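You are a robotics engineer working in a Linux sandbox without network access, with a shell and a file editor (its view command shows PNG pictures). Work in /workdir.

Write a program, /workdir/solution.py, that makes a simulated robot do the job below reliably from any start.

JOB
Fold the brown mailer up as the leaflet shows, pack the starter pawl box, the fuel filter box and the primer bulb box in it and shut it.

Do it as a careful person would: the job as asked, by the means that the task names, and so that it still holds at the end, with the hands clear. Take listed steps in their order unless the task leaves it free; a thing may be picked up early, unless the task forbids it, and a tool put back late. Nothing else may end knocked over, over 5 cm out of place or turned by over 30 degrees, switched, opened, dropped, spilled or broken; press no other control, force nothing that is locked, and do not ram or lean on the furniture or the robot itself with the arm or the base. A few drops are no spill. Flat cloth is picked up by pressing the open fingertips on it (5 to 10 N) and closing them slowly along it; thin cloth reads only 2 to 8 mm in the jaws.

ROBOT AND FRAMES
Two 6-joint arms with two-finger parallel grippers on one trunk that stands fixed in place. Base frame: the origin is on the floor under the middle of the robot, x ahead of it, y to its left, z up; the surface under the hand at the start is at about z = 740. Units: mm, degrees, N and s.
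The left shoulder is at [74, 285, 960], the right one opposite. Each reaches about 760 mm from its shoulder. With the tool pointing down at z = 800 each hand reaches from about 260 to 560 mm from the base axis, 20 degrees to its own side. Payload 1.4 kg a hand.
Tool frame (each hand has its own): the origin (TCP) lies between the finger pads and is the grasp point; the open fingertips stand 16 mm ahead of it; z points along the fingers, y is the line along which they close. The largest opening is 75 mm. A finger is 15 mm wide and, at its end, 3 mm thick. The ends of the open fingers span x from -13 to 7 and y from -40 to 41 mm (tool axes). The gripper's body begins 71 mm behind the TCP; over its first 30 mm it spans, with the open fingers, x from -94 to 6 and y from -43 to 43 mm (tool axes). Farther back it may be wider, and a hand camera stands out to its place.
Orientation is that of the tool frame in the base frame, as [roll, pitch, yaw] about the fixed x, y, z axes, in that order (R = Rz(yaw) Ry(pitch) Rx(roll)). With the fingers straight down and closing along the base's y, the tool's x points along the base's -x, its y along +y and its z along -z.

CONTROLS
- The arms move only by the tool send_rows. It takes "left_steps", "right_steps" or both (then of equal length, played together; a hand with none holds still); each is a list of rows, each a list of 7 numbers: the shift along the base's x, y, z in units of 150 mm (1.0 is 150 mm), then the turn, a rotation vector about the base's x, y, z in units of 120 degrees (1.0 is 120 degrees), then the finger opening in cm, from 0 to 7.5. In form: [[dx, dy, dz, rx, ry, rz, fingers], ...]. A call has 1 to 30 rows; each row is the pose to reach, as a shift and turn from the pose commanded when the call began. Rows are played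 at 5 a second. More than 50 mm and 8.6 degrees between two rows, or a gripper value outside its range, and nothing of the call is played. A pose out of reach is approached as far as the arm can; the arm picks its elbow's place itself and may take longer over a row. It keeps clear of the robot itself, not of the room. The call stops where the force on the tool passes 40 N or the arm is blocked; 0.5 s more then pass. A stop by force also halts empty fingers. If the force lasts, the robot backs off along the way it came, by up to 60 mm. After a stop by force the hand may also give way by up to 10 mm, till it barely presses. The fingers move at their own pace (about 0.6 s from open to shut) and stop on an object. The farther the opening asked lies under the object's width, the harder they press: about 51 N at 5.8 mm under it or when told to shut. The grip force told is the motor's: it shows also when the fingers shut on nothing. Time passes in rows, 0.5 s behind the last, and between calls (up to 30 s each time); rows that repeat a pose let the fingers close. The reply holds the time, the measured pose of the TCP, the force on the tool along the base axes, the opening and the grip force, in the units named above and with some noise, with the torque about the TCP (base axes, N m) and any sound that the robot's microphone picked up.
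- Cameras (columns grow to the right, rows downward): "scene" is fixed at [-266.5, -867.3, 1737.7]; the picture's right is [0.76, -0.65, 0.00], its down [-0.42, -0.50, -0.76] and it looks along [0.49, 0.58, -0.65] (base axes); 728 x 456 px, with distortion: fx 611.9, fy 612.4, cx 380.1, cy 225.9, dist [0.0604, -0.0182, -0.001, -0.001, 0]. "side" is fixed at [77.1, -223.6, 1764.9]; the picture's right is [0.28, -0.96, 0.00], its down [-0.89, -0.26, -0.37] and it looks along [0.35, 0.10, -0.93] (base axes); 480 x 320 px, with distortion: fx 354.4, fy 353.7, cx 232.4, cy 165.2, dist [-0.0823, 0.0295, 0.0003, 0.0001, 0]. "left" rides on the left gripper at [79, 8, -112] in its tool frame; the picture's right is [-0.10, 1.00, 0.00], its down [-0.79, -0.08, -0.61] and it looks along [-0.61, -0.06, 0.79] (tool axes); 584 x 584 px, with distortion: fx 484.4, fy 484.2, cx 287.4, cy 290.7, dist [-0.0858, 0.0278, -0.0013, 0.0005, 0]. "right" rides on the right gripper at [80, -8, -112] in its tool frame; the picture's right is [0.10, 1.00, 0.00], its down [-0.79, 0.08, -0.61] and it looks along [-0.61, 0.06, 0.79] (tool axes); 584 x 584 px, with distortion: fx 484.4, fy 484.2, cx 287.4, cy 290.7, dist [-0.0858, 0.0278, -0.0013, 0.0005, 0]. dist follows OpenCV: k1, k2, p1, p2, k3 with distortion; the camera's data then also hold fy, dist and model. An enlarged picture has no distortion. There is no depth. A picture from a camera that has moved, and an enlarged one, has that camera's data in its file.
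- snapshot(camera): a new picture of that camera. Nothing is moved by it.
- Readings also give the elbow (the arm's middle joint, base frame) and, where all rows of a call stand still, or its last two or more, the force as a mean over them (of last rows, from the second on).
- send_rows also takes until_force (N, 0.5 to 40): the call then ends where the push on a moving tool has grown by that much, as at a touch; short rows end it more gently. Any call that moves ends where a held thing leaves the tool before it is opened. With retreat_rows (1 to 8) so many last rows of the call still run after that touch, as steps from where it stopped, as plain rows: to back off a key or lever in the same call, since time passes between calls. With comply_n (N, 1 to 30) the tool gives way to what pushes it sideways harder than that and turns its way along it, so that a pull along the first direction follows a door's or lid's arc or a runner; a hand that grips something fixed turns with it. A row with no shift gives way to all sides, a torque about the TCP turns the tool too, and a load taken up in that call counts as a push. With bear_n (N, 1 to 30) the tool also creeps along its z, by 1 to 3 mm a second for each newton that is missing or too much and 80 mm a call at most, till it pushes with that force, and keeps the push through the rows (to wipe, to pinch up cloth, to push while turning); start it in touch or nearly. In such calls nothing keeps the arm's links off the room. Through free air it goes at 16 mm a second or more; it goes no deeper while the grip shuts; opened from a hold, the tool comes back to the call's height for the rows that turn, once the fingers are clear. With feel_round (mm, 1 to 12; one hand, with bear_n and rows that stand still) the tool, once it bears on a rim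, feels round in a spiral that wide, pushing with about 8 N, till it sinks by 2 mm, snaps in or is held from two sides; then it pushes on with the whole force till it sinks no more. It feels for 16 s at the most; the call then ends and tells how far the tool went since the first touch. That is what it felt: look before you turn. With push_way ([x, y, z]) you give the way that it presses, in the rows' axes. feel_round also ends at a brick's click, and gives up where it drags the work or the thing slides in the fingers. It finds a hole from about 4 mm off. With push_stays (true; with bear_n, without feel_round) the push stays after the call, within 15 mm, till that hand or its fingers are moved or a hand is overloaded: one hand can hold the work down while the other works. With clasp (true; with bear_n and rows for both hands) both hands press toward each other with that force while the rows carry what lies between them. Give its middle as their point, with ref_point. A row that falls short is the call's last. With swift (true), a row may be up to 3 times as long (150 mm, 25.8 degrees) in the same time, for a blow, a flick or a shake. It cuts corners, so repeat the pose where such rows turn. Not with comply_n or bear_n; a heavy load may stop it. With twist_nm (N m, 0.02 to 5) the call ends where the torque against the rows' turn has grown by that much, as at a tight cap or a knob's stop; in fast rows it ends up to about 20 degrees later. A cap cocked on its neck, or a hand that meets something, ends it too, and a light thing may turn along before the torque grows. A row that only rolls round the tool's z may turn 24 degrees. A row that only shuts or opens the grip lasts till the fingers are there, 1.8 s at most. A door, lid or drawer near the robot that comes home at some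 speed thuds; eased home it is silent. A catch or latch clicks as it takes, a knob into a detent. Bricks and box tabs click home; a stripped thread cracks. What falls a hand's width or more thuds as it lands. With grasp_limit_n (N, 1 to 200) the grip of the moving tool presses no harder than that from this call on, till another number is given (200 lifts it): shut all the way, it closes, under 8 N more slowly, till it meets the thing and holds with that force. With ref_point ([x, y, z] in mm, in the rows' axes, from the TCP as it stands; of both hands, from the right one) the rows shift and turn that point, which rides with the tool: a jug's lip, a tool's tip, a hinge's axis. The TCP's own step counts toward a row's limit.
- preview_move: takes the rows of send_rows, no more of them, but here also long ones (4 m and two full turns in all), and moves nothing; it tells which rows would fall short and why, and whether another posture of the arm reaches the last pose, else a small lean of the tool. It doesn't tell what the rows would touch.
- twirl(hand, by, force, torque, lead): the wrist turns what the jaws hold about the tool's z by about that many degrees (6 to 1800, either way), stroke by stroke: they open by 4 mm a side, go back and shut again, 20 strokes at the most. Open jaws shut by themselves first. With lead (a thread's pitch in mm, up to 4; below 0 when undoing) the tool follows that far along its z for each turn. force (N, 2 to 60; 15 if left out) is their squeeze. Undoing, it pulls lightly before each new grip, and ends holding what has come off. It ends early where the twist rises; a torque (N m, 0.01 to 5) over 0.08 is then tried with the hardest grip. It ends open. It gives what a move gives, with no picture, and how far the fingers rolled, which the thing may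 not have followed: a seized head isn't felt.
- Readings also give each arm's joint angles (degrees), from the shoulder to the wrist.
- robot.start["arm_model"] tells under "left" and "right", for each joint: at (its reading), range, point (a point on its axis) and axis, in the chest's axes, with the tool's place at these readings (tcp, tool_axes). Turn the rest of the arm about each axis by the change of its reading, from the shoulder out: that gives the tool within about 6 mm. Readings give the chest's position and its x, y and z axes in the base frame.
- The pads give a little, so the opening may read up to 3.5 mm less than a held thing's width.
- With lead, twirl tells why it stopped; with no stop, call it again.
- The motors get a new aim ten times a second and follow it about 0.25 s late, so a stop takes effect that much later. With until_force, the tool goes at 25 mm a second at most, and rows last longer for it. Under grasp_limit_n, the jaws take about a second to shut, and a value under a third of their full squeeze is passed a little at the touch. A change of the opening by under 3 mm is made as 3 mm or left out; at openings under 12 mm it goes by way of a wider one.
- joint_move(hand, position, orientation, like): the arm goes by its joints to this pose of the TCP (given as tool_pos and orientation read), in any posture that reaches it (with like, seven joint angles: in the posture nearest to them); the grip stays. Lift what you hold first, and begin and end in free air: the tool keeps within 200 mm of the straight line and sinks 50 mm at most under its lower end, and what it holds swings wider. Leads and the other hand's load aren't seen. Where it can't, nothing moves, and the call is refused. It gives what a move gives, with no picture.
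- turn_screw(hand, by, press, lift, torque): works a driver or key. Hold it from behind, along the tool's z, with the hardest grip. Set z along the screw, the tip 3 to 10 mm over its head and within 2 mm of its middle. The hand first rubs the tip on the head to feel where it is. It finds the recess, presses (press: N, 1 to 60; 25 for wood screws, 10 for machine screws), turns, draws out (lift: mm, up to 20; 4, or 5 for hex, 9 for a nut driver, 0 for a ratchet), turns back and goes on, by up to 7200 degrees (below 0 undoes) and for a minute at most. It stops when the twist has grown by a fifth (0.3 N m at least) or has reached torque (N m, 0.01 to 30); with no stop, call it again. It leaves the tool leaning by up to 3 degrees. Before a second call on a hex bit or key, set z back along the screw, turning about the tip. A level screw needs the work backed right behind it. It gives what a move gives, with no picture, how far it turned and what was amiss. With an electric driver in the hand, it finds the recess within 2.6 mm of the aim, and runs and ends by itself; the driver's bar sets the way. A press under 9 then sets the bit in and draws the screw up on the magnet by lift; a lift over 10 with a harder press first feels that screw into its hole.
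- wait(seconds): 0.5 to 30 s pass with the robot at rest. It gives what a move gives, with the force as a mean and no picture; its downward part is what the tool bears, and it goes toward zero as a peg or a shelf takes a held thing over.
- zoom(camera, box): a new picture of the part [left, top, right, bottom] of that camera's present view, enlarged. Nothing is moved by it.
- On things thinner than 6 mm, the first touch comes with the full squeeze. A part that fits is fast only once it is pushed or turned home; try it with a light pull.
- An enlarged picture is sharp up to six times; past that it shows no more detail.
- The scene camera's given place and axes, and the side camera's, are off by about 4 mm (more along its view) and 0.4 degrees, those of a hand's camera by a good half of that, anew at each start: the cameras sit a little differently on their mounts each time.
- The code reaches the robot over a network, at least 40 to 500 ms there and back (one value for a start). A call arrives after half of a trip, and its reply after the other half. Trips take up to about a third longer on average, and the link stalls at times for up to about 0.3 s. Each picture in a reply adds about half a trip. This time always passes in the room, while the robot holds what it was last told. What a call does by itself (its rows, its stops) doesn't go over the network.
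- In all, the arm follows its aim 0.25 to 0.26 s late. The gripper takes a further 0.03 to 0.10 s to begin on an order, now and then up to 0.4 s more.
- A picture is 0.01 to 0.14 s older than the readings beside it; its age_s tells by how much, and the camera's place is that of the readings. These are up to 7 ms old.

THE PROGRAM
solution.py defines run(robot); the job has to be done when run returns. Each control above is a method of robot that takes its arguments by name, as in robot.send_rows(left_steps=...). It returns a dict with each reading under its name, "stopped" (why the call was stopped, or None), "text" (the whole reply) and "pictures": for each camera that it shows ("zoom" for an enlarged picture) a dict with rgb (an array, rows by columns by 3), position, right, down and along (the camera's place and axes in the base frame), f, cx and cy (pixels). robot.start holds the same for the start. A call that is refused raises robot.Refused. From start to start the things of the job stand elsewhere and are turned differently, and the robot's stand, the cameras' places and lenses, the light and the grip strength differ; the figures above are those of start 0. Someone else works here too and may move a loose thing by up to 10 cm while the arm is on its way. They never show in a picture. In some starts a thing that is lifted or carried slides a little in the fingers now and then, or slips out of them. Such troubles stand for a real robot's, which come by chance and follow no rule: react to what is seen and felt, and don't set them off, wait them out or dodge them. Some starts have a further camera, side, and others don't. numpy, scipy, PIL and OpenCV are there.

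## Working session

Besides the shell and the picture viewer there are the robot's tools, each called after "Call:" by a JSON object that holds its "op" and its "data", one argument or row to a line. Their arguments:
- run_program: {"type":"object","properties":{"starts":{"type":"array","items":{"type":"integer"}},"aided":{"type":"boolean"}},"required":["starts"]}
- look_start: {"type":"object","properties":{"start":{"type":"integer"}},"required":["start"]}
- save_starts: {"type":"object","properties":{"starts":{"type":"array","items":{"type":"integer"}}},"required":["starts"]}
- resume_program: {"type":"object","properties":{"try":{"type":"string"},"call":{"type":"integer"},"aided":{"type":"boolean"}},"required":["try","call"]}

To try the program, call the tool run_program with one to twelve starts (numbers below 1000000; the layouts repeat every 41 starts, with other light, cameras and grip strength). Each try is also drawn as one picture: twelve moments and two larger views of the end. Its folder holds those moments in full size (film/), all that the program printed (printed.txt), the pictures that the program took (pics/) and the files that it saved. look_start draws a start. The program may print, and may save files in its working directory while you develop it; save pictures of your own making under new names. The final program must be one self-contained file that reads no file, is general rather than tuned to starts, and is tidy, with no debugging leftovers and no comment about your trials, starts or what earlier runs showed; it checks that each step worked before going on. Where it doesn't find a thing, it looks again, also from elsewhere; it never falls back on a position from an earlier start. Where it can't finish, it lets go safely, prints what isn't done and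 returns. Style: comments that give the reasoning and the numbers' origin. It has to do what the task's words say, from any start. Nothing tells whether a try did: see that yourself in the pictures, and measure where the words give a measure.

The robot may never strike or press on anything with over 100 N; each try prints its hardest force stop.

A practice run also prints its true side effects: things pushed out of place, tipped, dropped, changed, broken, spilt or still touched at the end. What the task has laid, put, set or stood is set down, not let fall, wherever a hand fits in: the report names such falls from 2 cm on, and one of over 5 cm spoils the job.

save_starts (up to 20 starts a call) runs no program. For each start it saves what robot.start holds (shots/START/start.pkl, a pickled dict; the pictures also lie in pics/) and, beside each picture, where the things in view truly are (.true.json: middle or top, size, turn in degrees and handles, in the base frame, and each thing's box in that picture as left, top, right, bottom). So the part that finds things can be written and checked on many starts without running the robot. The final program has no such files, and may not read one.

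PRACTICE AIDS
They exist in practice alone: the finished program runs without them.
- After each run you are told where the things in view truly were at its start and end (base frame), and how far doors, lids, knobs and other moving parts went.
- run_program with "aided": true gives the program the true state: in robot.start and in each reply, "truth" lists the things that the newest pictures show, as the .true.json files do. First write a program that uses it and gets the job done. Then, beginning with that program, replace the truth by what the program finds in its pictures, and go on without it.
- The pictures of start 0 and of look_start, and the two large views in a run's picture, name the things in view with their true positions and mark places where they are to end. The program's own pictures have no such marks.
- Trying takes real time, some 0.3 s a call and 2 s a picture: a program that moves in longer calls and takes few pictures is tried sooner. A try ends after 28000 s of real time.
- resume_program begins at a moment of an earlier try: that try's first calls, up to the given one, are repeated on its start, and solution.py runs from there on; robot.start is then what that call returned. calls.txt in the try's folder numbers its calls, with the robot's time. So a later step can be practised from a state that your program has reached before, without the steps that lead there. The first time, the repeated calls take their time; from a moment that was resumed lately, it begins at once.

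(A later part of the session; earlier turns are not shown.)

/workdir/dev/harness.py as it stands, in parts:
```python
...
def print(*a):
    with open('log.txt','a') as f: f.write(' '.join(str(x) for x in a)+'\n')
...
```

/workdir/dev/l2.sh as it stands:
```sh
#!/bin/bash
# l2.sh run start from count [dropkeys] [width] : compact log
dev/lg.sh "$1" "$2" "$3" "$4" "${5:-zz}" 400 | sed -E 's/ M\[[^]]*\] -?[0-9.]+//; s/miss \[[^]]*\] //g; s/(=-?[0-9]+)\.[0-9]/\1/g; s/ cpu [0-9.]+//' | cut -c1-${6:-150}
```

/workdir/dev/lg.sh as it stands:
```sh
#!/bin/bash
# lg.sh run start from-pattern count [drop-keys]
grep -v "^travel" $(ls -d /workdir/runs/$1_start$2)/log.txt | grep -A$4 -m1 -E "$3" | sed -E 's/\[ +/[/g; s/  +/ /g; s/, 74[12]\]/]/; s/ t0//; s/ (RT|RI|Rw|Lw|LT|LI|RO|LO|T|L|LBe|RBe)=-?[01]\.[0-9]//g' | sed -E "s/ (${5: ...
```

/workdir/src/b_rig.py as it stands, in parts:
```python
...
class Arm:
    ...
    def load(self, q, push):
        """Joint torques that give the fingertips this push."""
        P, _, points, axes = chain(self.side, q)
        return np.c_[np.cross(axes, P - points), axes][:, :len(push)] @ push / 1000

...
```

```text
truly, parts that move: brown mailer front wall turns from 90 (shut) to 0 (open) degrees: 0 at the start, 0 to 149.8 on the way, 89.3 at the end; brown mailer left front ear turns from 90 (shut) to 0 (open) degrees: -0 at the start, -33.6 to 164.9 on the way, 89.5 at the end; brown mailer left outer wall turns from 90 (shut) to 0 (open) degrees: -0 at the start, -2 to 90.4 on the way, 89.6 at the end; brown mailer right front ear turns from 90 (shut) to 0 (open) degrees: -0 at the start, -33.6 to 168.6 on the way, 89.5 at the end; brown mailer left wall top turns from 90 (shut) to 0 (open) degrees: 0 at the start, 0 to 99.3 on the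 way, 88.7 at the end; brown mailer left inner wall turns from 90 (shut) to 0 (open) degrees: 0 at the start, 0 to 110.7 on the way, 90.6 at the end; brown mailer right outer wall turns from 90 (shut) to 0 (open) degrees: -0 at the start, -0 to 90.4 on the way, 89.6 at the end; brown mailer back wall turns from 90 (shut) to 0 (open) degrees: -0 at the start, -0 to 145 on the way, 90.9 at the end

start 46: the program ran to its end; ended at 1087 s after 580 calls; force stops 0; side effects: fuel filter box was let fall 5 cm into its place; picture: runs/088_start46/film.png
truly, at the start (base frame, mm): brown mailer middle [361.0, -79.0, 741.0], turned -127.0 degrees; starter pawl box middle [651.0, 85.0, 751.0], turned -15.0 degrees; brown mailer inside top [364.0, -82.0, 743.0], turned -127.0 degrees; fuel filter box middle [286.0, 221.0, 752.0], turned -111.0 degrees; primer bulb box middle [522.0, -359.0, 750.0], turned 24.0 degrees; brown mailer right back ear middle [357.0, -227.0, 741.0], turned to 0.0 degrees (shut 90.0, open 0.0); brown mailer left front ear middle [365.0, 69.0, 741.0], turned to -0.0 degrees (shut 90.0, open 0.0); brown mailer back wall middle [431.0, -133.0, 741.0], turned to -0.0 degrees (shut 90.0, open 0.0); brown mailer right outer wall middle [282.0, -183.0, 741.0], turned to -0.0 degrees (shut 90.0, open 0.0); brown mailer right lid wing middle [433.0, -273.0, 741.0], turned to 0.0 degrees (shut 90.0, open 0.0); brown mailer right wall top middle [261.0, -210.0, 741.0], turned to 0.0 degrees (shut 90.0, open 0.0); brown mailer front wall middle [291.0, -26.0, 741.0], turned to 0.0 degrees (shut 90.0, open 0.0); brown mailer lid middle [500.0, -185.0, 741.0], turned to -0.0 degrees (shut 90.0, open 0.0); brown mailer left outer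 wall middle [440.0, 24.0, 741.0], turned to -0.0 degrees (shut 90.0, open 0.0); brown mailer left wall top middle [461.0, 52.0, 741.0], turned to 0.0 degrees (shut 90.0, open 0.0); brown mailer right inner wall middle [240.0, -238.0, 741.0], turned to 0.0 degrees (shut 90.0, open 0.0)
truly, at the end (base frame, mm): brown mailer middle [404.0, -10.0, 741.0], turned -91.0 degrees; starter pawl box middle [406.0, 132.0, 753.0], turned 1.0 degrees; brown mailer inside top [408.0, -10.0, 743.0], turned -91.0 degrees; fuel filter box middle [432.0, 110.0, 757.0], turned 1.0 degrees; primer bulb box middle [381.0, 18.0, 753.0], turned -3.0 degrees; brown mailer right wall top middle [403.0, -105.0, 805.0], turned to 89.4 degrees (shut 90.0, open 0.0); brown mailer left wall top middle [406.0, 85.0, 805.0], turned to 87.7 degrees (shut 90.0, open 0.0); brown mailer right lid wing middle [400.0, -97.0, 789.0], turned to 89.2 degrees (shut 90.0, open 0.0); brown mailer left lid wing middle [404.0, 77.0, 789.0], turned to 89.6 degrees (shut 90.0, open 0.0); brown mailer right outer wall middle [402.0, -109.0, 773.0], turned to 89.6 degrees (shut 90.0, open 0.0); brown mailer right front ear middle [371.0, -105.0, 772.0], turned to 89.5 degrees (shut 90.0, open 0.0); brown mailer right inner wall middle [403.0, -101.0, 774.0], turned to 89.9 degrees (shut 90.0, open 0.0); brown mailer left outer wall middle [406.0, 88.0, 773.0], turned to 89.6 degrees (shut 90.0, open 0.0); brown mailer left front ear middle [375.0, 86.0, 772.0], turned to 89.5 degrees (shut 90.0, open 0.0); brown mailer right back ear middle [433.0, -106.0, 771.0], turned to 89.5 degrees (shut 90.0, open 0.0); brown mailer left inner wall middle [406.0, 81.0, 774.0], turned to 91.7 degrees (shut 90.0, open 0.0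)
truly, parts that move: brown mailer right back ear turns from 90 (shut) to 0 (open) degrees: 0 at the start, -24.6 to 152.8 on the way, 89.5 at the end; brown mailer left front ear turns from 90 (shut) to 0 (open) degrees: -0 at the start, -27.7 to 165.7 on the way, 89.5 at the end; brown mailer back wall turns from 90 (shut) to 0 (open) degrees: -0 at the start, -0 to 146.6 on the way, 90.9 at the end; brown mailer right outer wall turns from 90 (shut) to 0 (open) degrees: -0 at the start, -0 to 90.4 on the way, 89.6 at the end; brown mailer right lid wing turns from 90 (shut) to 0 (open) degrees: 0 at the start, -1.4 to 167 on the way, 89.2 at the end; brown mailer right wall top turns from 90 (shut) to 0 (open) degrees: 0 at the start, 0 to 98.3 on the way, 89.4 at the end; brown mailer front wall turns from 90 (shut) to 0 (open) degrees: 0 at the start, 0 to 147.9 on the way, 90.1 at the end; brown mailer lid turns from 90 (shut) to 0 (open) degrees: -0 at the start, -17.3 to 81.1 on the way, 81 at the end

start 47: the program ran to its end; ended at 1022 s after 584 calls; force stops 0; side effects: order front is still touched; order lid is still touched; order flap is still touched; picture: runs/088_start47/film.png
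truly, at the start (base frame, mm): brown mailer middle [401.0, -264.0, 741.0], turned 46.0 degrees; starter pawl box middle [326.0, 58.0, 751.0], turned -97.0 degrees; brown mailer inside top [398.0, -261.0, 743.0], turned 46.0 degrees; fuel filter box middle [486.0, 42.0, 752.0], turned -88.0 degrees; primer bulb box middle [4.0, -571.0, 750.0], turned 76.0 degrees; brown mailer tuck flap middle [215.0, -87.0, 741.0], turned to -0.0 degrees (shut 90.0, open 0.0); brown mailer right lid wing middle [350.0, -64.0, 741.0], turned to 0.0 degrees (shut 90.0, open 0.0); brown mailer lid middle [275.0, -144.0, 741.0], turned to -0.0 degrees (shut 90.0, open 0.0); brown mailer right back ear middle [421.0, -118.0, 741.0], turned to 0.0 degrees (shut 90.0, open 0.0); brown mailer left wall top middle [287.0, -384.0, 741.0], turned to 0.0 degrees (shut 90.0, open 0.0); brown mailer left outer wall middle [311.0, -358.0, 741.0], turned to -0.0 degrees (shut 90.0, open 0.0); brown mailer left inner wall middle [264.0, -408.0, 741.0], turned to 0.0 degrees (shut 90.0, open 0.0); brown mailer back wall middle [337.0, -203.0, 741.0], turned to -0.0 degrees (shut 90.0, open 0.0); brown mailer left back ear middle [255.0, -291.0, 741.0], turned to 0.0 degrees (shut 90.0, open 0.0); brown mailer left lid wing middle [198.0, -223.0, 741.0], turned to 0.0 degrees (shut 90.0, open 0.0); brown mailer left front ear middle [381.0, -411.0, 741.0], turned to -0.0 degrees (shut 90.0, open 0.0)
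truly, at the end (base frame, mm): brown mailer middle [392.0, -11.0, 741.0], turned -97.0 degrees; starter pawl box middle [411.0, 49.0, 754.0], turned -8.0 degrees; brown mailer inside top [396.0, -12.0, 743.0], turned -97.0 degrees; fuel filter box middle [400.0, 1.0, 755.0], turned 174.0 degrees; primer bulb box middle [389.0, -59.0, 753.0], turned 176.0 degrees; brown mailer tuck flap middle [418.0, -14.0, 895.0], turned to 126.0 degrees (shut 90.0, open 0.0); brown mailer lid middle [443.0, -17.0, 859.0], turned to 4.6 degrees (shut 90.0, open 0.0); brown mailer right front ear middle [350.0, -102.0, 772.0], turned to 89.5 degrees (shut 90.0, open 0.0); brown mailer right wall top middle [381.0, -106.0, 805.0], turned to 88.6 degrees (shut 90.0, open 0.0); brown mailer right inner wall middle [382.0, -102.0, 774.0], turned to 90.7 degrees (shut 90.0, open 0.0); brown mailer front wall middle [336.0, -5.0, 773.0], turned to 90.1 degrees (shut 90.0, open 0.0); brown mailer right outer wall middle [381.0, -109.0, 773.0], turned to 89.6 degrees (shut 90.0, open 0.0); brown mailer left lid wing middle [431.0, 74.0, 858.0], turned to 85.6 degrees (shut 90.0, open 0.0); brown mailer right back ear middle [412.0, -109.0, 772.0], turned to 89.5 degrees (shut 90.0, open 0.0); brown mailer right lid wing middle [410.0, -101.0, 858.0], turned to 89.6 degrees (shut 90.0, open 0.0); brown mailer back wall middle [448.0, -18.0, 773.0], turned to 90.1 degrees (shut 90.0, open 0.0)
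truly, parts that move: brown mailer tuck flap turns from 90 (shut) to 0 (open) degrees: -0 at the start, -1.3 to 126.6 on the way, 126 at the end; brown mailer right lid wing turns from 90 (shut) to 0 (open) degrees: 0 at the start, -1.1 to 168.9 on the way, 89.6 at the end; brown mailer lid turns from 90 (shut) to 0 (open) degrees: -0 at the start, -14.6 to 20.5 on the way, 4.6 at the end; brown mailer right back ear turns from 90 (shut) to 0 (open) degrees: 0 at the start, -25.9 to 158.7 on the way, 89.5 at the end; brown mailer left wall top turns from 90 (shut) to 0 (open) degrees: 0 at the start, 0 to 99.3 on the way, 92.8 at the end; brown mailer left outer wall turns from 90 (shut) to 0 (open) degrees: -0 at the start, -0 to 90.4 on the way, 89.6 at the end; brown mailer left inner wall turns from 90 (shut) to 0 (open) degrees: 0 at the start, 0 to 108.1 on the way, 86.5 at the end; brown mailer back wall turns from 90 (shut) to 0 (open) degrees: -0 at the start, -0 to 147.1 on the way, 90.1 at the end

start 48: the program ran to its end; ended at 975 s after 536 calls; force stops 1, the hardest at 40 N; side effects: none; picture: runs/088_start48/film.png
truly, at the start (base frame, mm): brown mailer middle [443.0, 27.0, 741.0], turned -122.0 degrees; starter pawl box middle [673.0, 148.0, 751.0], turned -107.0 degrees; brown mailer inside top [446.0, 25.0, 743.0], turned -122.0 degrees; fuel filter box middle [668.0, 280.0, 752.0], turned 132.0 degrees; primer bulb box middle [401.0, -428.0, 750.0], turned -128.0 degrees; brown mailer right inner wall middle [337.0, -142.0, 741.0], turned to 0.0 degrees (shut 90.0, open 0.0); brown mailer right wall top middle [355.0, -113.0, 741.0], turned to 0.0 degrees (shut 90.0, open 0.0); brown mailer right outer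 wall middle [374.0, -83.0, 741.0], turned to -0.0 degrees (shut 90.0, open 0.0); brown mailer right front ear middle [306.0, -29.0, 741.0], turned to -0.0 degrees (shut 90.0, open 0.0); brown mailer right back ear middle [453.0, -121.0, 741.0], turned to 0.0 degrees (shut 90.0, open 0.0); brown mailer front wall middle [368.0, 74.0, 741.0], turned to 0.0 degrees (shut 90.0, open 0.0); brown mailer left front ear middle [433.0, 175.0, 741.0], turned to -0.0 degrees (shut 90.0, open 0.0); brown mailer back wall middle [518.0, -20.0, 741.0], turned to -0.0 degrees (shut 90.0, open 0.0); brown mailer right lid wing middle [532.0, -159.0, 741.0], turned to 0.0 degrees (shut 90.0, open 0.0); brown mailer left outer wall middle [512.0, 137.0, 741.0], turned to -0.0 degrees (shut 90.0, open 0.0); brown mailer left wall top middle [530.0, 167.0, 741.0], turned to 0.0 degrees (shut 90.0, open 0.0)
truly, at the end (base frame, mm): brown mailer middle [390.0, -2.0, 741.0], turned -91.0 degrees; starter pawl box middle [395.0, 55.0, 754.0], turned 178.0 degrees; brown mailer inside top [394.0, -2.0, 743.0], turned -91.0 degrees; fuel filter box middle [392.0, 8.0, 755.0], turned 178.0 degrees; primer bulb box middle [393.0, -54.0, 753.0], turned 179.0 degrees; brown mailer right wall top middle [389.0, -97.0, 804.0], turned to 92.2 degrees (shut 90.0, open 0.0); brown mailer left wall top middle [392.0, 93.0, 804.0], turned to 93.6 degrees (shut 90.0, open 0.0); brown mailer right lid wing middle [390.0, -90.0, 779.0], turned to 89.0 degrees (shut 90.0, open 0.0); brown mailer right outer wall middle [389.0, -101.0, 773.0], turned to 89.6 degrees (shut 90.0, open 0.0); brown mailer left lid wing middle [393.0, 85.0, 779.0], turned to 89.0 degrees (shut 90.0, open 0.0); brown mailer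 left outer wall middle [392.0, 96.0, 773.0], turned to 89.6 degrees (shut 90.0, open 0.0); brown mailer right front ear middle [357.0, -97.0, 772.0], turned to 89.5 degrees (shut 90.0, open 0.0); brown mailer left front ear middle [360.0, 93.0, 772.0], turned to 89.5 degrees (shut 90.0, open 0.0); brown mailer right inner wall middle [389.0, -94.0, 773.0], turned to 87.1 degrees (shut 90.0, open 0.0); brown mailer left inner wall middle [392.0, 89.0, 773.0], turned to 85.7 degrees (shut 90.0, open 0.0); brown mailer left back ear middle [423.0, 92.0, 771.0], turned to 89.5 degrees (shut 90.0, open 0.0)
truly, parts that move: brown mailer right inner wall turns from 90 (shut) to 0 (open) degrees: 0 at the start, 0 to 109.5 on the way, 87.1 at the end; brown mailer right wall top turns from 90 (shut) to 0 (open) degrees: 0 at the start, 0 to 97.1 on the way, 92.2 at the end; brown mailer right outer wall turns from 90 (shut) to 0 (open) degrees: -0 at the start, -0 to 90.4 on the way, 89.6 at the end; brown mailer right front ear turns from 90 (shut) to 0 (open) degrees: -0 at the start, -32.6 to 168.5 on the way, 89.5 at the end; brown mailer right back ear turns from 90 (shut) to 0 (open) degrees: 0 at the start, -21.8 to 150.6 on the way, 89.5 at the end; brown mailer front wall turns from 90 (shut) to 0 (open) degrees: 0 at the start, 0 to 149.5 on the way, 89.3 at the end; brown mailer left front ear turns from 90 (shut) to 0 (open) degrees: -0 at the start, -32.6 to 171.6 on the way, 89.5 at the end; brown mailer back wall turns from 90 (shut) to 0 (open) degrees: -0 at the start, -0 to 145.6 on the way, 91 at the end

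start 49: the program ran to its end; ended at 923 s after 506 calls; force stops 0; side effects: none; picture: runs/088_start49/film.png
truly, at the start (base frame, mm): brown mailer middle [503.0, -150.0, 741.0], turned 73.0 degrees; starter pawl box middle [501.0, 184.0, 751.0], turned -128.0 degrees; brown mailer inside top [500.0, -148.0, 743.0], turned 73.0 degrees; fuel filter box middle [410.0, 218.0, 752.0], turned -85.0 degrees; primer bulb box middle [381.0, -434.0, 750.0], turned -176.0 degrees; brown mailer left back ear middle [386.0, -239.0, 741.0], turned to 0.0 degrees (shut 90.0, open 0.0); brown mailer left wall top middle [455.0, -307.0, 741.0], turned to 0.0 degrees (shut 90.0, open 0.0); brown mailer left lid wing middle [304.0, -204.0, 741.0], turned to 0.0 degrees (shut 90.0, open 0.0); brown mailer left inner wall middle [445.0, -340.0, 741.0], turned to 0.0 degrees (shut 90.0, open 0.0); brown mailer left outer wall middle [465.0, -274.0, 741.0], turned to -0.0 degrees (shut 90.0, open 0.0); brown mailer right lid wing middle [369.0, 7.0, 741.0], turned to 0.0 degrees (shut 90.0, open 0.0); brown mailer tuck flap middle [258.0, -74.0, 741.0], turned to -0.0 degrees (shut 90.0, open 0.0); brown mailer lid middle [337.0, -99.0, 741.0], turned to -0.0 degrees (shut 90.0, open 0.0); brown mailer back wall middle [419.0, -124.0, 741.0], turned to -0.0 degrees (shut 90.0, open 0.0); brown mailer left front ear middle [551.0, -290.0, 741.0], turned to -0.0 degrees (shut 90.0, open 0.0); brown mailer right back ear middle [456.0, -9.0, 741.0], turned to 0.0 degrees (shut 90.0, open 0.0)
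truly, at the end (base frame, mm): brown mailer middle [377.0, 1.0, 741.0], turned -88.0 degrees; starter pawl box middle [382.0, 58.0, 754.0], turned -179.0 degrees; fuel filter box middle [387.0, 12.0, 755.0], turned 2.0 degrees; primer bulb box middle [386.0, -48.0, 753.0], turned -179.0 degrees; brown mailer right wall top middle [381.0, -94.0, 805.0], turned to 90.1 degrees (shut 90.0, open 0.0); brown mailer left wall top middle [374.0, 96.0, 804.0], turned to 93.6 degrees (shut 90.0, open 0.0); brown mailer right lid wing middle [381.0, -86.0, 779.0], turned to 89.4 degrees (shut 90.0, open 0.0); brown mailer right outer wall middle [381.0, -97.0, 773.0], turned to 89.6 degrees (shut 90.0, open 0.0); brown mailer right front ear middle [349.0, -95.0, 772.0], turned to 89.5 degrees (shut 90.0, open 0.0); brown mailer left outer wall middle [374.0, 100.0, 773.0], turned to 89.6 degrees (shut 90.0, open 0.0); brown mailer left lid wing middle [376.0, 88.0, 779.0], turned to 90.3 degrees (shut 90.0, open 0.0); brown mailer right inner wall middle [380.0, -90.0, 774.0], turned to 89.3 degrees (shut 90.0, open 0.0); brown mailer left front ear middle [343.0, 95.0, 772.0], turned to 89.5 degrees (shut 90.0, open 0.0); brown mailer left inner wall middle [375.0, 92.0, 773.0], turned to 85.8 degrees (shut 90.0, open 0.0); brown mailer right back ear middle [411.0, -93.0, 771.0], turned to 89.5 degrees (shut 90.0, open 0.0); brown mailer left back ear middle [405.0, 97.0, 771.0], turned to 89.5 degrees (shut 90.0, open 0.0)
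truly, parts that move: brown mailer left back ear turns from 90 (shut) to 0 (open) degrees: 0 at the start, -23 to 150.8 on the way, 89.5 at the end; brown mailer left wall top turns from 90 (shut) to 0 (open) degrees: 0 at the start, 0 to 99.1 on the way, 93.6 at the end; brown mailer left lid wing turns from 90 (shut) to 0 (open) degrees: 0 at the start, 0 to 167.4 on the way, 90.3 at the end; brown mailer left inner wall turns from 90 (shut) to 0 (open) degrees: 0 at the start, 0 to 108.1 on the way, 85.8 at the end; brown mailer left outer wall turns from 90 (shut) to 0 (open) degrees: -0 at the start, -0 to 90.4 on the way, 89.6 at the end; brown mailer right lid wing turns from 90 (shut) to 0 (open) degrees: 0 at the start, 0 to 166.1 on the way, 89.4 at the end; brown mailer tuck flap turns from 90 (shut) to 0 (open) degrees: -0 at the start, -1.4 to 125.7 on the way, 88.2 at the end; brown mailer lid turns from 90 (shut) to 0 (open) degrees: -0 at the start, -16 to 91.4 on the way, 91.4 at the end

start 50: the program ran to its end; ended at 1044 s after 521 calls; force stops 0; side effects: none; picture: runs/088_start50/film.png
truly, at the start (base frame, mm): brown mailer middle [442.0, -167.0, 741.0], turned 81.0 degrees; starter pawl box middle [240.0, 219.0, 751.0], turned 115.0 degrees; brown mailer inside top [438.0, -166.0, 743.0], turned 81.0 degrees; fuel filter box middle [538.0, 249.0, 752.0], turned -26.0 degrees; primer bulb box middle [330.0, -476.0, 750.0], turned 30.0 degrees; brown mailer left back ear middle [337.0, -271.0, 741.0], turned to 0.0 degrees (shut 90.0, open 0.0); brown mailer right lid wing middle [287.0, -30.0, 741.0], turned to 0.0 degrees (shut 90.0, open 0.0); brown mailer left outer wall middle [421.0, -295.0, 741.0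], turned to -0.0 degrees (shut 90.0, open 0.0); brown mailer left wall top middle [415.0, -330.0, 741.0], turned to 0.0 degrees (shut 90.0, open 0.0); brown mailer back wall middle [355.0, -153.0, 741.0], turned to -0.0 degrees (shut 90.0, open 0.0); brown mailer left inner wall middle [410.0, -364.0, 741.0], turned to 0.0 degrees (shut 90.0, open 0.0); brown mailer left lid wing middle [252.0, -247.0, 741.0], turned to 0.0 degrees (shut 90.0, open 0.0); brown mailer right back ear middle [376.0, -35.0, 741.0], turned to 0.0 degrees (shut 90.0, open 0.0); brown mailer left front ear middle [508.0, -299.0, 741.0], turned to -0.0 degrees (shut 90.0, open 0.0); brown mailer lid middle [270.0, -139.0, 741.0], turned to -0.0 degrees (shut 90.0, open 0.0); brown mailer front wall middle [529.0, -181.0, 741.0], turned to 0.0 degrees (shut 90.0, open 0.0)
truly, at the end (base frame, mm): brown mailer middle [380.0, 0.0, 741.0], turned -88.0 degrees; starter pawl box middle [385.0, 60.0, 754.0], turned -179.0 degrees; brown mailer inside top [384.0, 0.0, 743.0], turned -88.0 degrees; fuel filter box middle [387.0, 10.0, 755.0], turned 1.0 degrees; primer bulb box middle [388.0, -53.0, 753.0], turned 2.0 degrees; brown mailer left wall top middle [377.0, 95.0, 805.0], turned to 87.1 degrees (shut 90.0, open 0.0); brown mailer right wall top middle [384.0, -95.0, 804.0], turned to 90.8 degrees (shut 90.0, open 0.0); brown mailer left outer wall middle [377.0, 98.0, 773.0], turned to 89.6 degrees (shut 90.0, open 0.0); brown mailer left lid wing middle [378.0, 86.0, 779.0], turned to 91.8 degrees (shut 90.0, open 0.0); brown mailer left inner wall middle [377.0, 91.0, 774.0], turned to 92.2 degrees (shut 90.0, open 0.0); brown mailer left front ear middle [345.0, 94.0, 772.0], turned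 to 89.5 degrees (shut 90.0, open 0.0); brown mailer right lid wing middle [385.0, -87.0, 779.0], turned to 89.1 degrees (shut 90.0, open 0.0); brown mailer right outer wall middle [384.0, -99.0, 773.0], turned to 89.6 degrees (shut 90.0, open 0.0); brown mailer right front ear middle [352.0, -96.0, 772.0], turned to 89.5 degrees (shut 90.0, open 0.0); brown mailer right inner wall middle [384.0, -91.0, 773.0], turned to 88.5 degrees (shut 90.0, open 0.0); brown mailer left back ear middle [408.0, 96.0, 771.0], turned to 89.5 degrees (shut 90.0, open 0.0)
truly, parts that move: brown mailer left back ear turns from 90 (shut) to 0 (open) degrees: 0 at the start, -21.4 to 149.8 on the way, 89.5 at the end; brown mailer right lid wing turns from 90 (shut) to 0 (open) degrees: 0 at the start, 0 to 164.1 on the way, 89.1 at the end; brown mailer left outer wall turns from 90 (shut) to 0 (open) degrees: -0 at the start, -0 to 90.4 on the way, 89.6 at the end; brown mailer left wall top turns from 90 (shut) to 0 (open) degrees: 0 at the start, 0 to 99.3 on the way, 87.1 at the end; brown mailer back wall turns from 90 (shut) to 0 (open) degrees: -0 at the start, -0 to 145.4 on the way, 90.9 at the end; brown mailer left inner wall turns from 90 (shut) to 0 (open) degrees: 0 at the start, 0 to 107 on the way, 92.2 at the end; brown mailer left lid wing turns from 90 (shut) to 0 (open) degrees: 0 at the start, 0 to 168.9 on the way, 91.8 at the end; brown mailer right back ear turns from 90 (shut) to 0 (open) degrees: 0 at the start, -21.4 to 150.7 on the way, 89.5 at the end

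start 51: the program ran to its end; ended at 884 s after 536 calls; force stops 0; side effects: none; picture: runs/088_start51/film.png
truly, at the start (base frame, mm): brown mailer middle [510.0, 74.0, 741.0], turned 70.0 degrees; starter pawl box middle [399.0, 372.0, 751.0], turned -46.0 degrees; brown mailer inside top [507.0, 76.0, 743.0], turned 70.0 degrees; fuel filter box middle [286.0, 340.0, 752.0], turned -58.0 degrees; primer bulb box middle [257.0, -258.0, 750.0], turned -77.0 degrees; brown mailer right lid wing middle [383.0, 237.0, 741.0], turned to 0.0 degrees (shut 90.0, open 0.0); brown mailer tuck flap middle [268.0, 161.0, 741.0], turned to -0.0 degrees (shut 90.0, open 0.0); brown mailer lid middle [346.0, 133.0, 741.0], turned to -0.0 degrees (shut 90.0, open 0.0); brown mailer right back ear middle [469.0, 217.0, 741.0], turned to 0.0 degrees (shut 90.0, open 0.0); brown mailer back wall middle [427.0, 104.0, 741.0], turned to -0.0 degrees (shut 90.0, open 0.0); brown mailer left lid wing middle [309.0, 30.0, 741.0], turned to 0.0 degrees (shut 90.0, open 0.0); brown mailer left back ear middle [388.0, -9.0, 741.0], turned to 0.0 degrees (shut 90.0, open 0.0); brown mailer right outer wall middle [554.0, 197.0, 741.0], turned to -0.0 degrees (shut 90.0, open 0.0); brown mailer right wall top middle [566.0, 230.0, 741.0], turned to 0.0 degrees (shut 90.0, open 0.0); brown mailer left inner wall middle [443.0, -113.0, 741.0], turned to 0.0 degrees (shut 90.0, open 0.0); brown mailer right inner wall middle [578.0, 262.0, 741.0], turned to 0.0 degrees (shut 90.0, open 0.0)
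truly, at the end (base frame, mm): brown mailer middle [387.0, -3.0, 741.0], turned -88.0 degrees; starter pawl box middle [388.0, 55.0, 754.0], turned 2.0 degrees; brown mailer inside top [391.0, -3.0, 743.0], turned -88.0 degrees; fuel filter box middle [392.0, 9.0, 755.0], turned 2.0 degrees; primer bulb box middle [397.0, -52.0, 753.0], turned 3.0 degrees; brown mailer right wall top middle [391.0, -98.0, 804.0], turned to 93.6 degrees (shut 90.0, open 0.0); brown mailer left wall top middle [382.0, 92.0, 805.0], turned to 89.3 degrees (shut 90.0, open 0.0); brown mailer right lid wing middle [392.0, -90.0, 779.0], turned to 89.0 degrees (shut 90.0, open 0.0); brown mailer right outer wall middle [391.0, -101.0, 773.0], turned to 89.6 degrees (shut 90.0, open 0.0); brown mailer left lid wing middle [384.0, 85.0, 779.0], turned to 89.1 degrees (shut 90.0, open 0.0); brown mailer left outer wall middle [382.0, 96.0, 773.0], turned to 89.6 degrees (shut 90.0, open 0.0); brown mailer right inner wall middle [391.0, -94.0, 773.0], turned to 85.8 degrees (shut 90.0, open 0.0); brown mailer left front ear middle [351.0, 91.0, 772.0], turned to 89.5 degrees (shut 90.0, open 0.0); brown mailer left inner wall middle [383.0, 88.0, 774.0], turned to 90.0 degrees (shut 90.0, open 0.0); brown mailer left back ear middle [413.0, 94.0, 771.0], turned to 89.5 degrees (shut 90.0, open 0.0); brown mailer lid middle [387.0, -3.0, 802.0], turned to 91.5 degrees (shut 90.0, open 0.0)
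truly, parts that move: brown mailer right lid wing turns from 90 (shut) to 0 (open) degrees: 0 at the start, 0 to 167.3 on the way, 89 at the end; brown mailer tuck flap turns from 90 (shut) to 0 (open) degrees: -0 at the start, -1.4 to 124 on the way, 88.1 at the end; brown mailer lid turns from 90 (shut) to 0 (open) degrees: -0 at the start, -16.6 to 91.5 on the way, 91.5 at the end; brown mailer right back ear turns from 90 (shut) to 0 (open) degrees: 0 at the start, -21.1 to 150.7 on the way, 89.5 at the end; brown mailer back wall turns from 90 (shut) to 0 (open) degrees: -0 at the start, -0.1 to 145.3 on the way, 90.9 at the end; brown mailer left lid wing turns from 90 (shut) to 0 (open) degrees: 0 at the start, 0 to 166.8 on the way, 89.1 at the end; brown mailer left back ear turns from 90 (shut) to 0 (open) degrees: 0 at the start, -21.1 to 151.2 on the way, 89.5 at the end; brown mailer right outer wall turns from 90 (shut) to 0 (open) degrees: -0 at the start, -0 to 90.4 on the way, 89.6 at the end

start 53: the program ran to its end; ended at 939 s after 536 calls; force stops 0; side effects: none; picture: runs/088_start53/film.png
truly, at the start (base frame, mm): brown mailer middle [382.0, -94.0, 741.0], turned -35.0 degrees; starter pawl box middle [292.0, 168.0, 751.0], turned -72.0 degrees; brown mailer inside top [384.0, -91.0, 743.0], turned -35.0 degrees; fuel filter box middle [390.0, 296.0, 752.0], turned 65.0 degrees; primer bulb box middle [468.0, -318.0, 750.0], turned 77.0 degrees; brown mailer front wall middle [332.0, -166.0, 741.0], turned to 0.0 degrees (shut 90.0, open 0.0); brown mailer left back ear middle [334.0, 46.0, 741.0], turned to 0.0 degrees (shut 90.0, open 0.0); brown mailer left lid wing middle [392.0, 113.0, 741.0],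 turned to 0.0 degrees (shut 90.0, open 0.0); brown mailer left front ear middle [234.0, -96.0, 741.0], turned to -0.0 degrees (shut 90.0, open 0.0); brown mailer left outer wall middle [276.0, -19.0, 741.0], turned to -0.0 degrees (shut 90.0, open 0.0); brown mailer left wall top middle [247.0, 1.0, 741.0], turned to 0.0 degrees (shut 90.0, open 0.0); brown mailer left inner wall middle [219.0, 20.0, 741.0], turned to 0.0 degrees (shut 90.0, open 0.0); brown mailer back wall middle [433.0, -22.0, 741.0], turned to -0.0 degrees (shut 90.0, open 0.0); brown mailer right front ear middle [431.0, -234.0, 741.0], turned to -0.0 degrees (shut 90.0, open 0.0); brown mailer lid middle [482.0, 49.0, 741.0], turned to -0.0 degrees (shut 90.0, open 0.0); brown mailer right outer wall middle [489.0, -168.0, 741.0], turned to -0.0 degrees (shut 90.0, open 0.0)
truly, at the end (base frame, mm): brown mailer middle [382.0, 1.0, 741.0], turned -89.0 degrees; starter pawl box middle [390.0, 57.0, 754.0], turned 0.0 degrees; brown mailer inside top [386.0, 1.0, 743.0], turned -89.0 degrees; fuel filter box middle [389.0, 11.0, 755.0], turned 0.0 degrees; primer bulb box middle [389.0, -50.0, 753.0], turned -179.0 degrees; brown mailer left wall top middle [380.0, 96.0, 804.0], turned to 91.1 degrees (shut 90.0, open 0.0); brown mailer right wall top middle [383.0, -94.0, 804.0], turned to 92.8 degrees (shut 90.0, open 0.0); brown mailer left lid wing middle [382.0, 88.0, 779.0], turned to 89.8 degrees (shut 90.0, open 0.0); brown mailer left outer wall middle [380.0, 99.0, 773.0], turned to 89.6 degrees (shut 90.0, open 0.0); brown mailer right lid wing middle [384.0, -86.0, 779.0], turned to 89.0 degrees (shut 90.0, open 0.0); brown mailer right outer wall middle [383.0, -98.0, 773.0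], turned to 89.6 degrees (shut 90.0, open 0.0); brown mailer left front ear middle [349.0, 96.0, 772.0], turned to 89.5 degrees (shut 90.0, open 0.0); brown mailer left inner wall middle [380.0, 92.0, 773.0], turned to 88.3 degrees (shut 90.0, open 0.0); brown mailer right inner wall middle [383.0, -90.0, 773.0], turned to 86.5 degrees (shut 90.0, open 0.0); brown mailer left back ear middle [411.0, 96.0, 771.0], turned to 89.5 degrees (shut 90.0, open 0.0); brown mailer right back ear middle [414.0, -94.0, 771.0], turned to 89.5 degrees (shut 90.0, open 0.0)
truly, parts that move: brown mailer front wall turns from 90 (shut) to 0 (open) degrees: 0 at the start, 0 to 149.2 on the way, 89.3 at the end; brown mailer left back ear turns from 90 (shut) to 0 (open) degrees: 0 at the start, -26.9 to 153.5 on the way, 89.5 at the end; brown mailer left lid wing turns from 90 (shut) to 0 (open) degrees: 0 at the start, -0.3 to 168.6 on the way, 89.8 at the end; brown mailer left front ear turns from 90 (shut) to 0 (open) degrees: -0 at the start, -30.7 to 166.8 on the way, 89.5 at the end; brown mailer left outer wall turns from 90 (shut) to 0 (open) degrees: -0 at the start, -0 to 90.4 on the way, 89.6 at the end; brown mailer left wall top turns from 90 (shut) to 0 (open) degrees: 0 at the start, 0 to 99.2 on the way, 91.1 at the end; brown mailer left inner wall turns from 90 (shut) to 0 (open) degrees: 0 at the start, 0 to 108.1 on the way, 88.3 at the end; brown mailer back wall turns from 90 (shut) to 0 (open) degrees: -0 at the start, -0 to 147.4 on the way, 90.9 at the end
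```

```bash
cd /workdir; for s in 42 43 44 46 47 48 49 50 51 53; do echo "== $s"; grep -E "^(While|FAILED|DONE|slipped|Traceback|[A-Za-z]*Error)" runs/088_start$s/log.txt | cut -c1-200 | tail -6; done
```

```text
== 42
DONE 918.2
== 43
While raising the front and back walls: the primer bulb box was not found.
While raising the front and back walls: the primer bulb box is out of reach.
While raising the front and back walls: the primer bulb box is out of reach.
FAILED 1 raising the front and back walls
== 44
While raising the front and back walls: a move was stopped: stopped in row 3 (right hand): the force on the tool passed its limit at 40 N (the readings are from after the stop); the commanded pose is 
While raising the front and back walls: a move was stopped: stopped in row 3 (right hand): the force on the tool passed its limit at 40 N (the readings are from after the stop); the commanded pose is 
DONE 1145.0
== 46
slipped starter pawl box [375.3 189.3 786. ]
While bending the lid's right wing: the front wall was not where it had been seen.
DONE 1085.8
== 47
While shutting the lid: a move was stopped: out of reach.
While shutting the lid: a move was stopped: out of reach.
While shutting the lid: a move was stopped: out of reach.
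FAILED 11 shutting the lid
== 48
While raising the front and back walls: a move was stopped: stopped in row 2 (left hand): the force on the tool passed its limit at 40 N (the readings are from after the stop); the commanded pose is n
DONE 974.6
== 49
DONE 922.1
== 50
DONE 1043.0
== 51
DONE 884.0
== 53
DONE 938.6
```

```bash
cd /workdir && dev/l2.sh 088 46 "STAGE 6" 42 "F|B|RO|RT|RI|LO|LT|LI|RFe|RBe|LFe|LBe" 200
```

```text
STAGE 6 packing the starter pawl box clock 693.5
box starter pawl box left (37, -1, 0) [646.9 175.3 751. ] -52 seen [-0.3 -0.7 0. ] -0.3 [85. 26. 22.]
gripped 25.4 l [-178.1 251.9 7. ] F[0. 0. -0.] o25
slipped starter pawl box [375.3 189.3 786. ]
in_mailer starter pawl box right [-284.8 -19.4 15. ]
box starter pawl box left (37, -1, 0) [378.6 294.2 751. ] -0.4 seen [12.4 0.1 0. ] -0.6 [85. 26. 22.]
gripped 21.2 l [-296.8 -3.9 6.7] F[0. 0. 0.] o21
box starter pawl box left (37, -1, 0) [379.5 293.7 751. ] -0.7 seen [11.7 0.5 0. ] 0.1 [85. 26. 22.]
gripped 21.4 l [-295.7 -4.3 7.8] F[0. 0.3 -0.5] o21
box starter pawl box left (37, -1, 0) [379.2 291.1 751. ] -1.5 seen [12. 1.2 0. ] 0.1 [85. 26. 22.]
gripped 21.5 l [-293.9 -4.9 8.1] F[0. 1. -1.4] o22
box starter pawl box left (37, -1, 0) [379.3 290.9 751. ] -2.1 seen [11.9 0.2 0. ] 0.1 [85. 26. 22.]
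gripped 21.6 l [-295.6 -4.8 6.6] F[0. 0. 0.] o22
in l [-50.9 16.4 45.2] F[0.6 1.4 -2.2] o21
down l [-53.3 22.9 22.1] F[0.6 1. -4.4] o21
in_mailer starter pawl box left [-63. 7.3 15. ]
CHECKPOINT s6 clock 816.0 calls 422
STAGE 7 packing the fuel filter box clock 816.0
box fuel filter box left (37, -1, 0) [382.8 368.6 752. ] -8 seen [-8.4 -1.3 0. ] -0.1 [70. 34. 24.]
gripped 33.0 l [-367.3 -22.1 7. ] F[-0. 0.1 -0. ] o33
in l [5.2 26.2 69.8] F[2.3 4.7 -8.7] o33
down l [19.2 45. 67.9] F[3.7 6.7 -15. ] o33
in_mailer fuel filter box left [-12.4 35.6 15. ]
CHECKPOINT s7 clock 848.9 calls 440
STAGE 8 packing the primer bulb box clock 848.9
box primer bulb box right (37, -1, 0) [515.5 -354.2 750. ] 23.7 seen [-0.2 0. 0. ] 1.6 [60. 40. 20.]
gripped 38.9 r [347.8 126.3 8. ] F[-0. 0.3 -0.2] o39
in r [45.6 12.6 36.8] F[-0.1 -0. -0.1] o39
down r [44.2 17.2 26.7] F[-0.1 1.7 -4.9] o39
in_mailer primer bulb box left [42.2 8.7 15. ]
CHECKPOINT s8 clock 882.3 calls 459
STAGE 9 bending the lid's right wing clock 882.3
pinched 0.0 l [-65.2 -57.5 32.8] F[0. 0. 0.] o0
While bending the lid's right wing: the front wall was not where it had been seen.
OBS 466 [420.1 -74.1 -87.1] moved [24.9 -71.6 3.5] err [-6.9 3.9 0.9] fit 0.020 lid 2/0 wingR -0/-1
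pinched ('right', 45, 1) 4/4 r [44.8 -57. 35.5] F[0. 0. -0.] o11
carried r [-32.5 -77.8 39.8] F[-0.1 0. 0.4] o2 t1
OBS 480 [395.5 -0.8 -89.8] moved [-2.5 -0.8 0.2] err [-9.5 4.2 1.2] fit 0.027 lid 2/0 wingR -0/-1
pinched 2.2 l [-65.8 -56. 33.7] F[0.3 0.3 -0.7] o2
holding l [-64.4 -56.5 33.2] F[-0.7 -0.2 -11.8] o2
pinched r [102.6 57.7 121.6] F[-0.2 0.3 -0.1] o2
turn 35 r [100.5 47.4 121. ] F[-0.9 0.9 -0.9] o2 t1 Rw=34
turn 70 r [93.7 41.5 120.2] F[-0.6 1.5 -1.4] o2 t1 Rw=69
```

View /workdir/runs/088_start46/film.png

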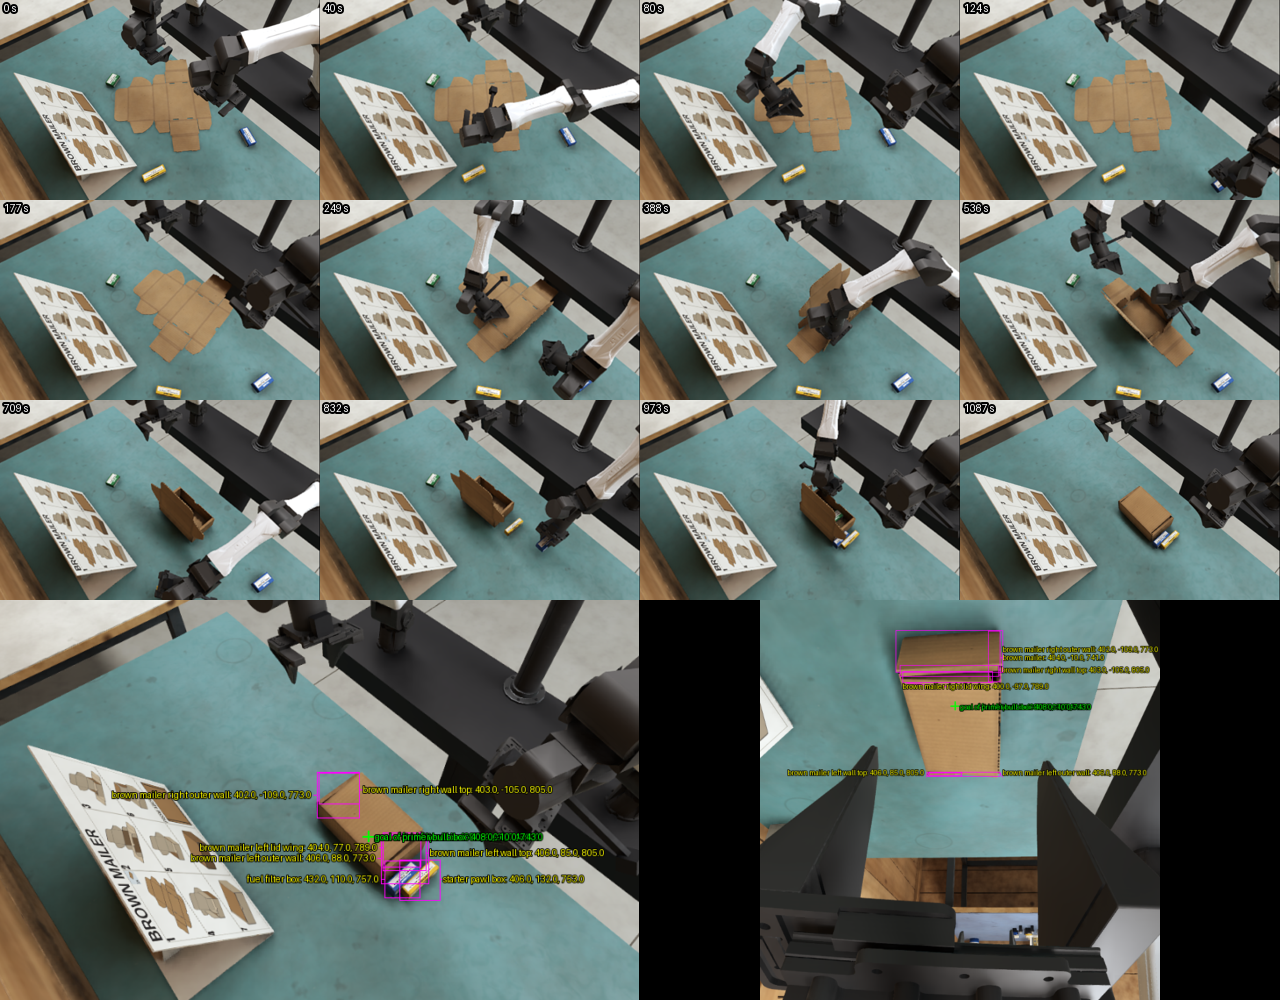

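```bash
cd /workdir && cat > dev/moves.py <<'E'
# moves.py run-prefix first last : true places of mailer and boxes whenever they change
import pickle,sys,glob,numpy as np
d=sorted(glob.glob(f'/workdir/runs/{sys.argv[1]}*'))[0]; L=pickle.load(open(d+'/rec.pkl','rb')); last={}; a,b=int(sys.argv[2]),int(sys.argv[3]); hands=None
for i,(n,k,r) in enumerate(L):
    if 'left_tool_pos' in r: hands=(round(r['clock']),[round(x) for x in r['left_tool_pos']],round(r['left_opening']),[round(x) for x in r['right_tool_pos']],round(r['right_opening']))
    ch=[]
    for t in r.get('truth',[]):
        if t['name'] in('brown mailer','starter pawl box','fuel filter box','primer bulb box'):
            v=np.r_[t['centre'],t.get('yaw',0) or 0]
            if t['name'] not in last or abs(v-last[t['name']]).max()>2.5: ch.append(f"{t['name'].split()[1]} {v.round().astype(int).tolist()} t{t.get('tilt')}"); last[t['name']]=v
    heard=[l[:90] for l in r.get('text','').split('\n') if l.startswith('heard')]
    if a<=i<=b and (ch or heard or r.get('stopped')): print(i,n,*hands,*ch,*heard,(r.get('stopped') or '')[:100])
E
python3 dev/moves.py 088_start46 350 466
```

```text
367 send_rows 710 [652, 168, 790] 25 [368, -220, 1035] 75 pawl [652, 168, 767, -53] t1 
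368 send_rows 715 [373, 171, 809] 0 [368, -220, 1035] 75 pawl [391, 290, 753, -2] t90 heard: thud stopped in row 17 (left hand): the held thing left the tool; the commanded pose is now the measured 
401 send_rows 776 [394, 286, 774] 22 [368, -219, 1038] 75 pawl [391, 287, 753, -3] t90 
411 send_rows 796 [395, 286, 798] 22 [369, -219, 1038] 75 pawl [391, 287, 778, -3] t90 
412 send_rows 799 [377, 171, 810] 21 [369, -220, 1038] 75 pawl [380, 189, 774, -7] t81 
413 send_rows 802 [405, 24, 808] 21 [369, -220, 1038] 75 mailer [415, -80, 741, -88] t0 pawl [411, 46, 773, -6] t81 
418 send_rows 808 [411, 28, 784] 21 [369, -219, 1038] 75 mailer [417, -90, 741, -87] t0 pawl [413, 51, 757, -1] t81 
419 send_rows 809 [406, 32, 777] 30 [369, -219, 1038] 75 mailer [420, -104, 741, -86] t0 pawl [413, 52, 753, -1] t90 
429 send_rows 829 [381, 367, 798] 33 [369, -220, 1038] 75 filter [387, 360, 777, -9] t0 
430 send_rows 832 [374, 172, 804] 33 [369, -220, 1038] 75 filter [382, 184, 785, -1] t1 
431 send_rows 835 [411, -29, 835] 33 [369, -220, 1038] 75 filter [425, -12, 818, -2] t3 
436 send_rows 841 [428, -40, 832] 33 [369, -220, 1038] 75 mailer [440, -116, 741, -85] t0 filter [443, -22, 818, -1] t4 
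437 send_rows 842 [412, -23, 789] 42 [369, -220, 1038] 75 filter [441, 3, 757, 8] t90 
438 send_rows 844 [393, -19, 875] 42 [369, -220, 1038] 75 mailer [433, -105, 741, -85] t0 filter [439, 8, 757, 5] t90 
448 send_rows 863 [376, 208, 1039] 75 [514, -360, 781] 39 bulb [521, -358, 773, 24] t0 
449 send_rows 865 [377, 208, 1040] 75 [367, -194, 796] 39 mailer [440, -78, 742, -91] t0 pawl [414, 57, 753, 0] t90 filter [447, 34, 757, -1] t90 bulb [373, -198, 786, -2] t9 
450 send_rows 868 [377, 208, 1040] 75 [407, -46, 790] 39 mailer [434, -78, 741, -90] t0 bulb [411, -50, 779, -7] t30 
454 send_rows 872 [377, 208, 1040] 75 [406, -44, 794] 39 bulb [411, -49, 782, -7] t30 
455 send_rows 874 [377, 208, 1040] 75 [411, -46, 778] 39 bulb [416, -49, 768, -6] t28 
456 send_rows 876 [377, 208, 1040] 75 [411, -48, 771] 48 mailer [431, -78, 746, -89] t5 bulb [407, -50, 756, -4] t5 
457 send_rows 878 [376, 208, 1040] 75 [399, -39, 868] 48 mailer [427, -78, 741, -88] t0 bulb [403, -53, 753, -2] t0 
```

```bash
cd /workdir && grep -v "^travel" runs/088_start43/log.txt | cut -c1-200 | tail -14; python3 dev/moves.py 088_start43 0 466; ls runs/088_start43/pics | tail -22 | tr '\n' ' '; grep -E "^(box|berth)" runs/087_start43/log.txt | cut -c1-160
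```

```text
calibrated [370.9 -54.4 164.2] 7 1.1
calibrated [370.  -53.8 164.3] 21 2.4
plan [398   0 -90] 0.0 [370  30 173] 108.7
CHECKPOINT s0 clock 92.4 calls 51
STAGE 1 raising the front and back walls clock 92.4
box primer bulb box right (-15, -1, -22) [ 207.3 -381.7  750. ] 48.6 seen [-0.8  0.5  0. ] -3.0 [60. 40. 20.]
gripped 0.0 r [ 72.7 363.9  17.1] miss [2.9 2.7 1.6] F[-0.  -0.1 -0.6] o0 M[376, -56, 741] 164.0 t0 
While raising the front and back walls: the primer bulb box was not found.
OBS 79 t0 [369.9 -53.9 164.5] moved [-0.1 -0.1  0.2] err [-6.1  2.1  0.5] fit 0.016 cpu 0.3 front 2/0 back 2/-0 lid -2/-0
box primer bulb box right (-15, -1, -22) [ 206.4 -381.2  750. ] 45.6 seen [-35.6  17.9   0. ] 12.8 [60. 40. 20.]
While raising the front and back walls: the primer bulb box is out of reach.
OBS 85 t0 [369.7 -53.3 164.6] moved [-0.2  0.6  0.1] err [-6.3  2.7  0.6] fit 0.017 cpu 0.3 front 2/0 back 2/-0 lid -4/-0
While raising the front and back walls: the primer bulb box is out of reach.
FAILED 1 raising the front and back walls
0 start 0 [359, 166, 954] 75 [358, -168, 954] 75 mailer [376, -56, 741, 164] t0 pawl [261, 216, 751, 105] t0 filter [390, 234, 752, -103] t0 bulb [212, -384, 750, -133] t0 
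57 send_rows 108 [369, 213, 1037] 75 [210, -392, 770] 0 bulb [177, -366, 750, -122] t0 
086_left.json 086_left.png 087_right.json 087_right.png 089_left.json 089_left.png 091_right.json 091_right.png 093_left.json 093_left.png 094_right.json 094_right.png 095_left.json 095_left.png 096_right.json 096_right.png 099_right.json 099_right.png 102_left.json 102_left.png 103_right.json 103_right.png box primer bulb box right (-15, -1, -22) [ 207.9 -381.8  750. ] 48.8 seen [-1.  -0.1  0. ] -3.2 [60. 40. 20.]
berth [ 305.2 -520.8  750. ] -82
box fuel filter box left (20, 1, 0) [382.9 236.7 752. ] 77.9 seen [ 0.5 -0.5  0. ] -0.7 [70. 34. 24.]
berth [382.8 368.6 752. ] -8
box starter pawl box left (20, 1, 0) [253.  218.2 751. ] 105.0 seen [ 1.  -0.8  0. ] -0.2 [85. 26. 22.]
berth [327. 494. 751.] -4
box starter pawl box left (37, -1, 0) [327. 494. 751.] -4 seen [-3.2 -4.2  0. ] 0.3 [85. 26. 22.]
box fuel filter box left (37, -1, 0) [382.8 368.6 752. ] -8 seen [-7.2 -1.5  0. ] 0.4 [70. 34. 24.]
box primer bulb box right (37, -1, 0) [ 305.2 -520.8  750. ] -82 seen [-0.2 -5.8  0. ] -0.4 [60. 40. 20.]
```

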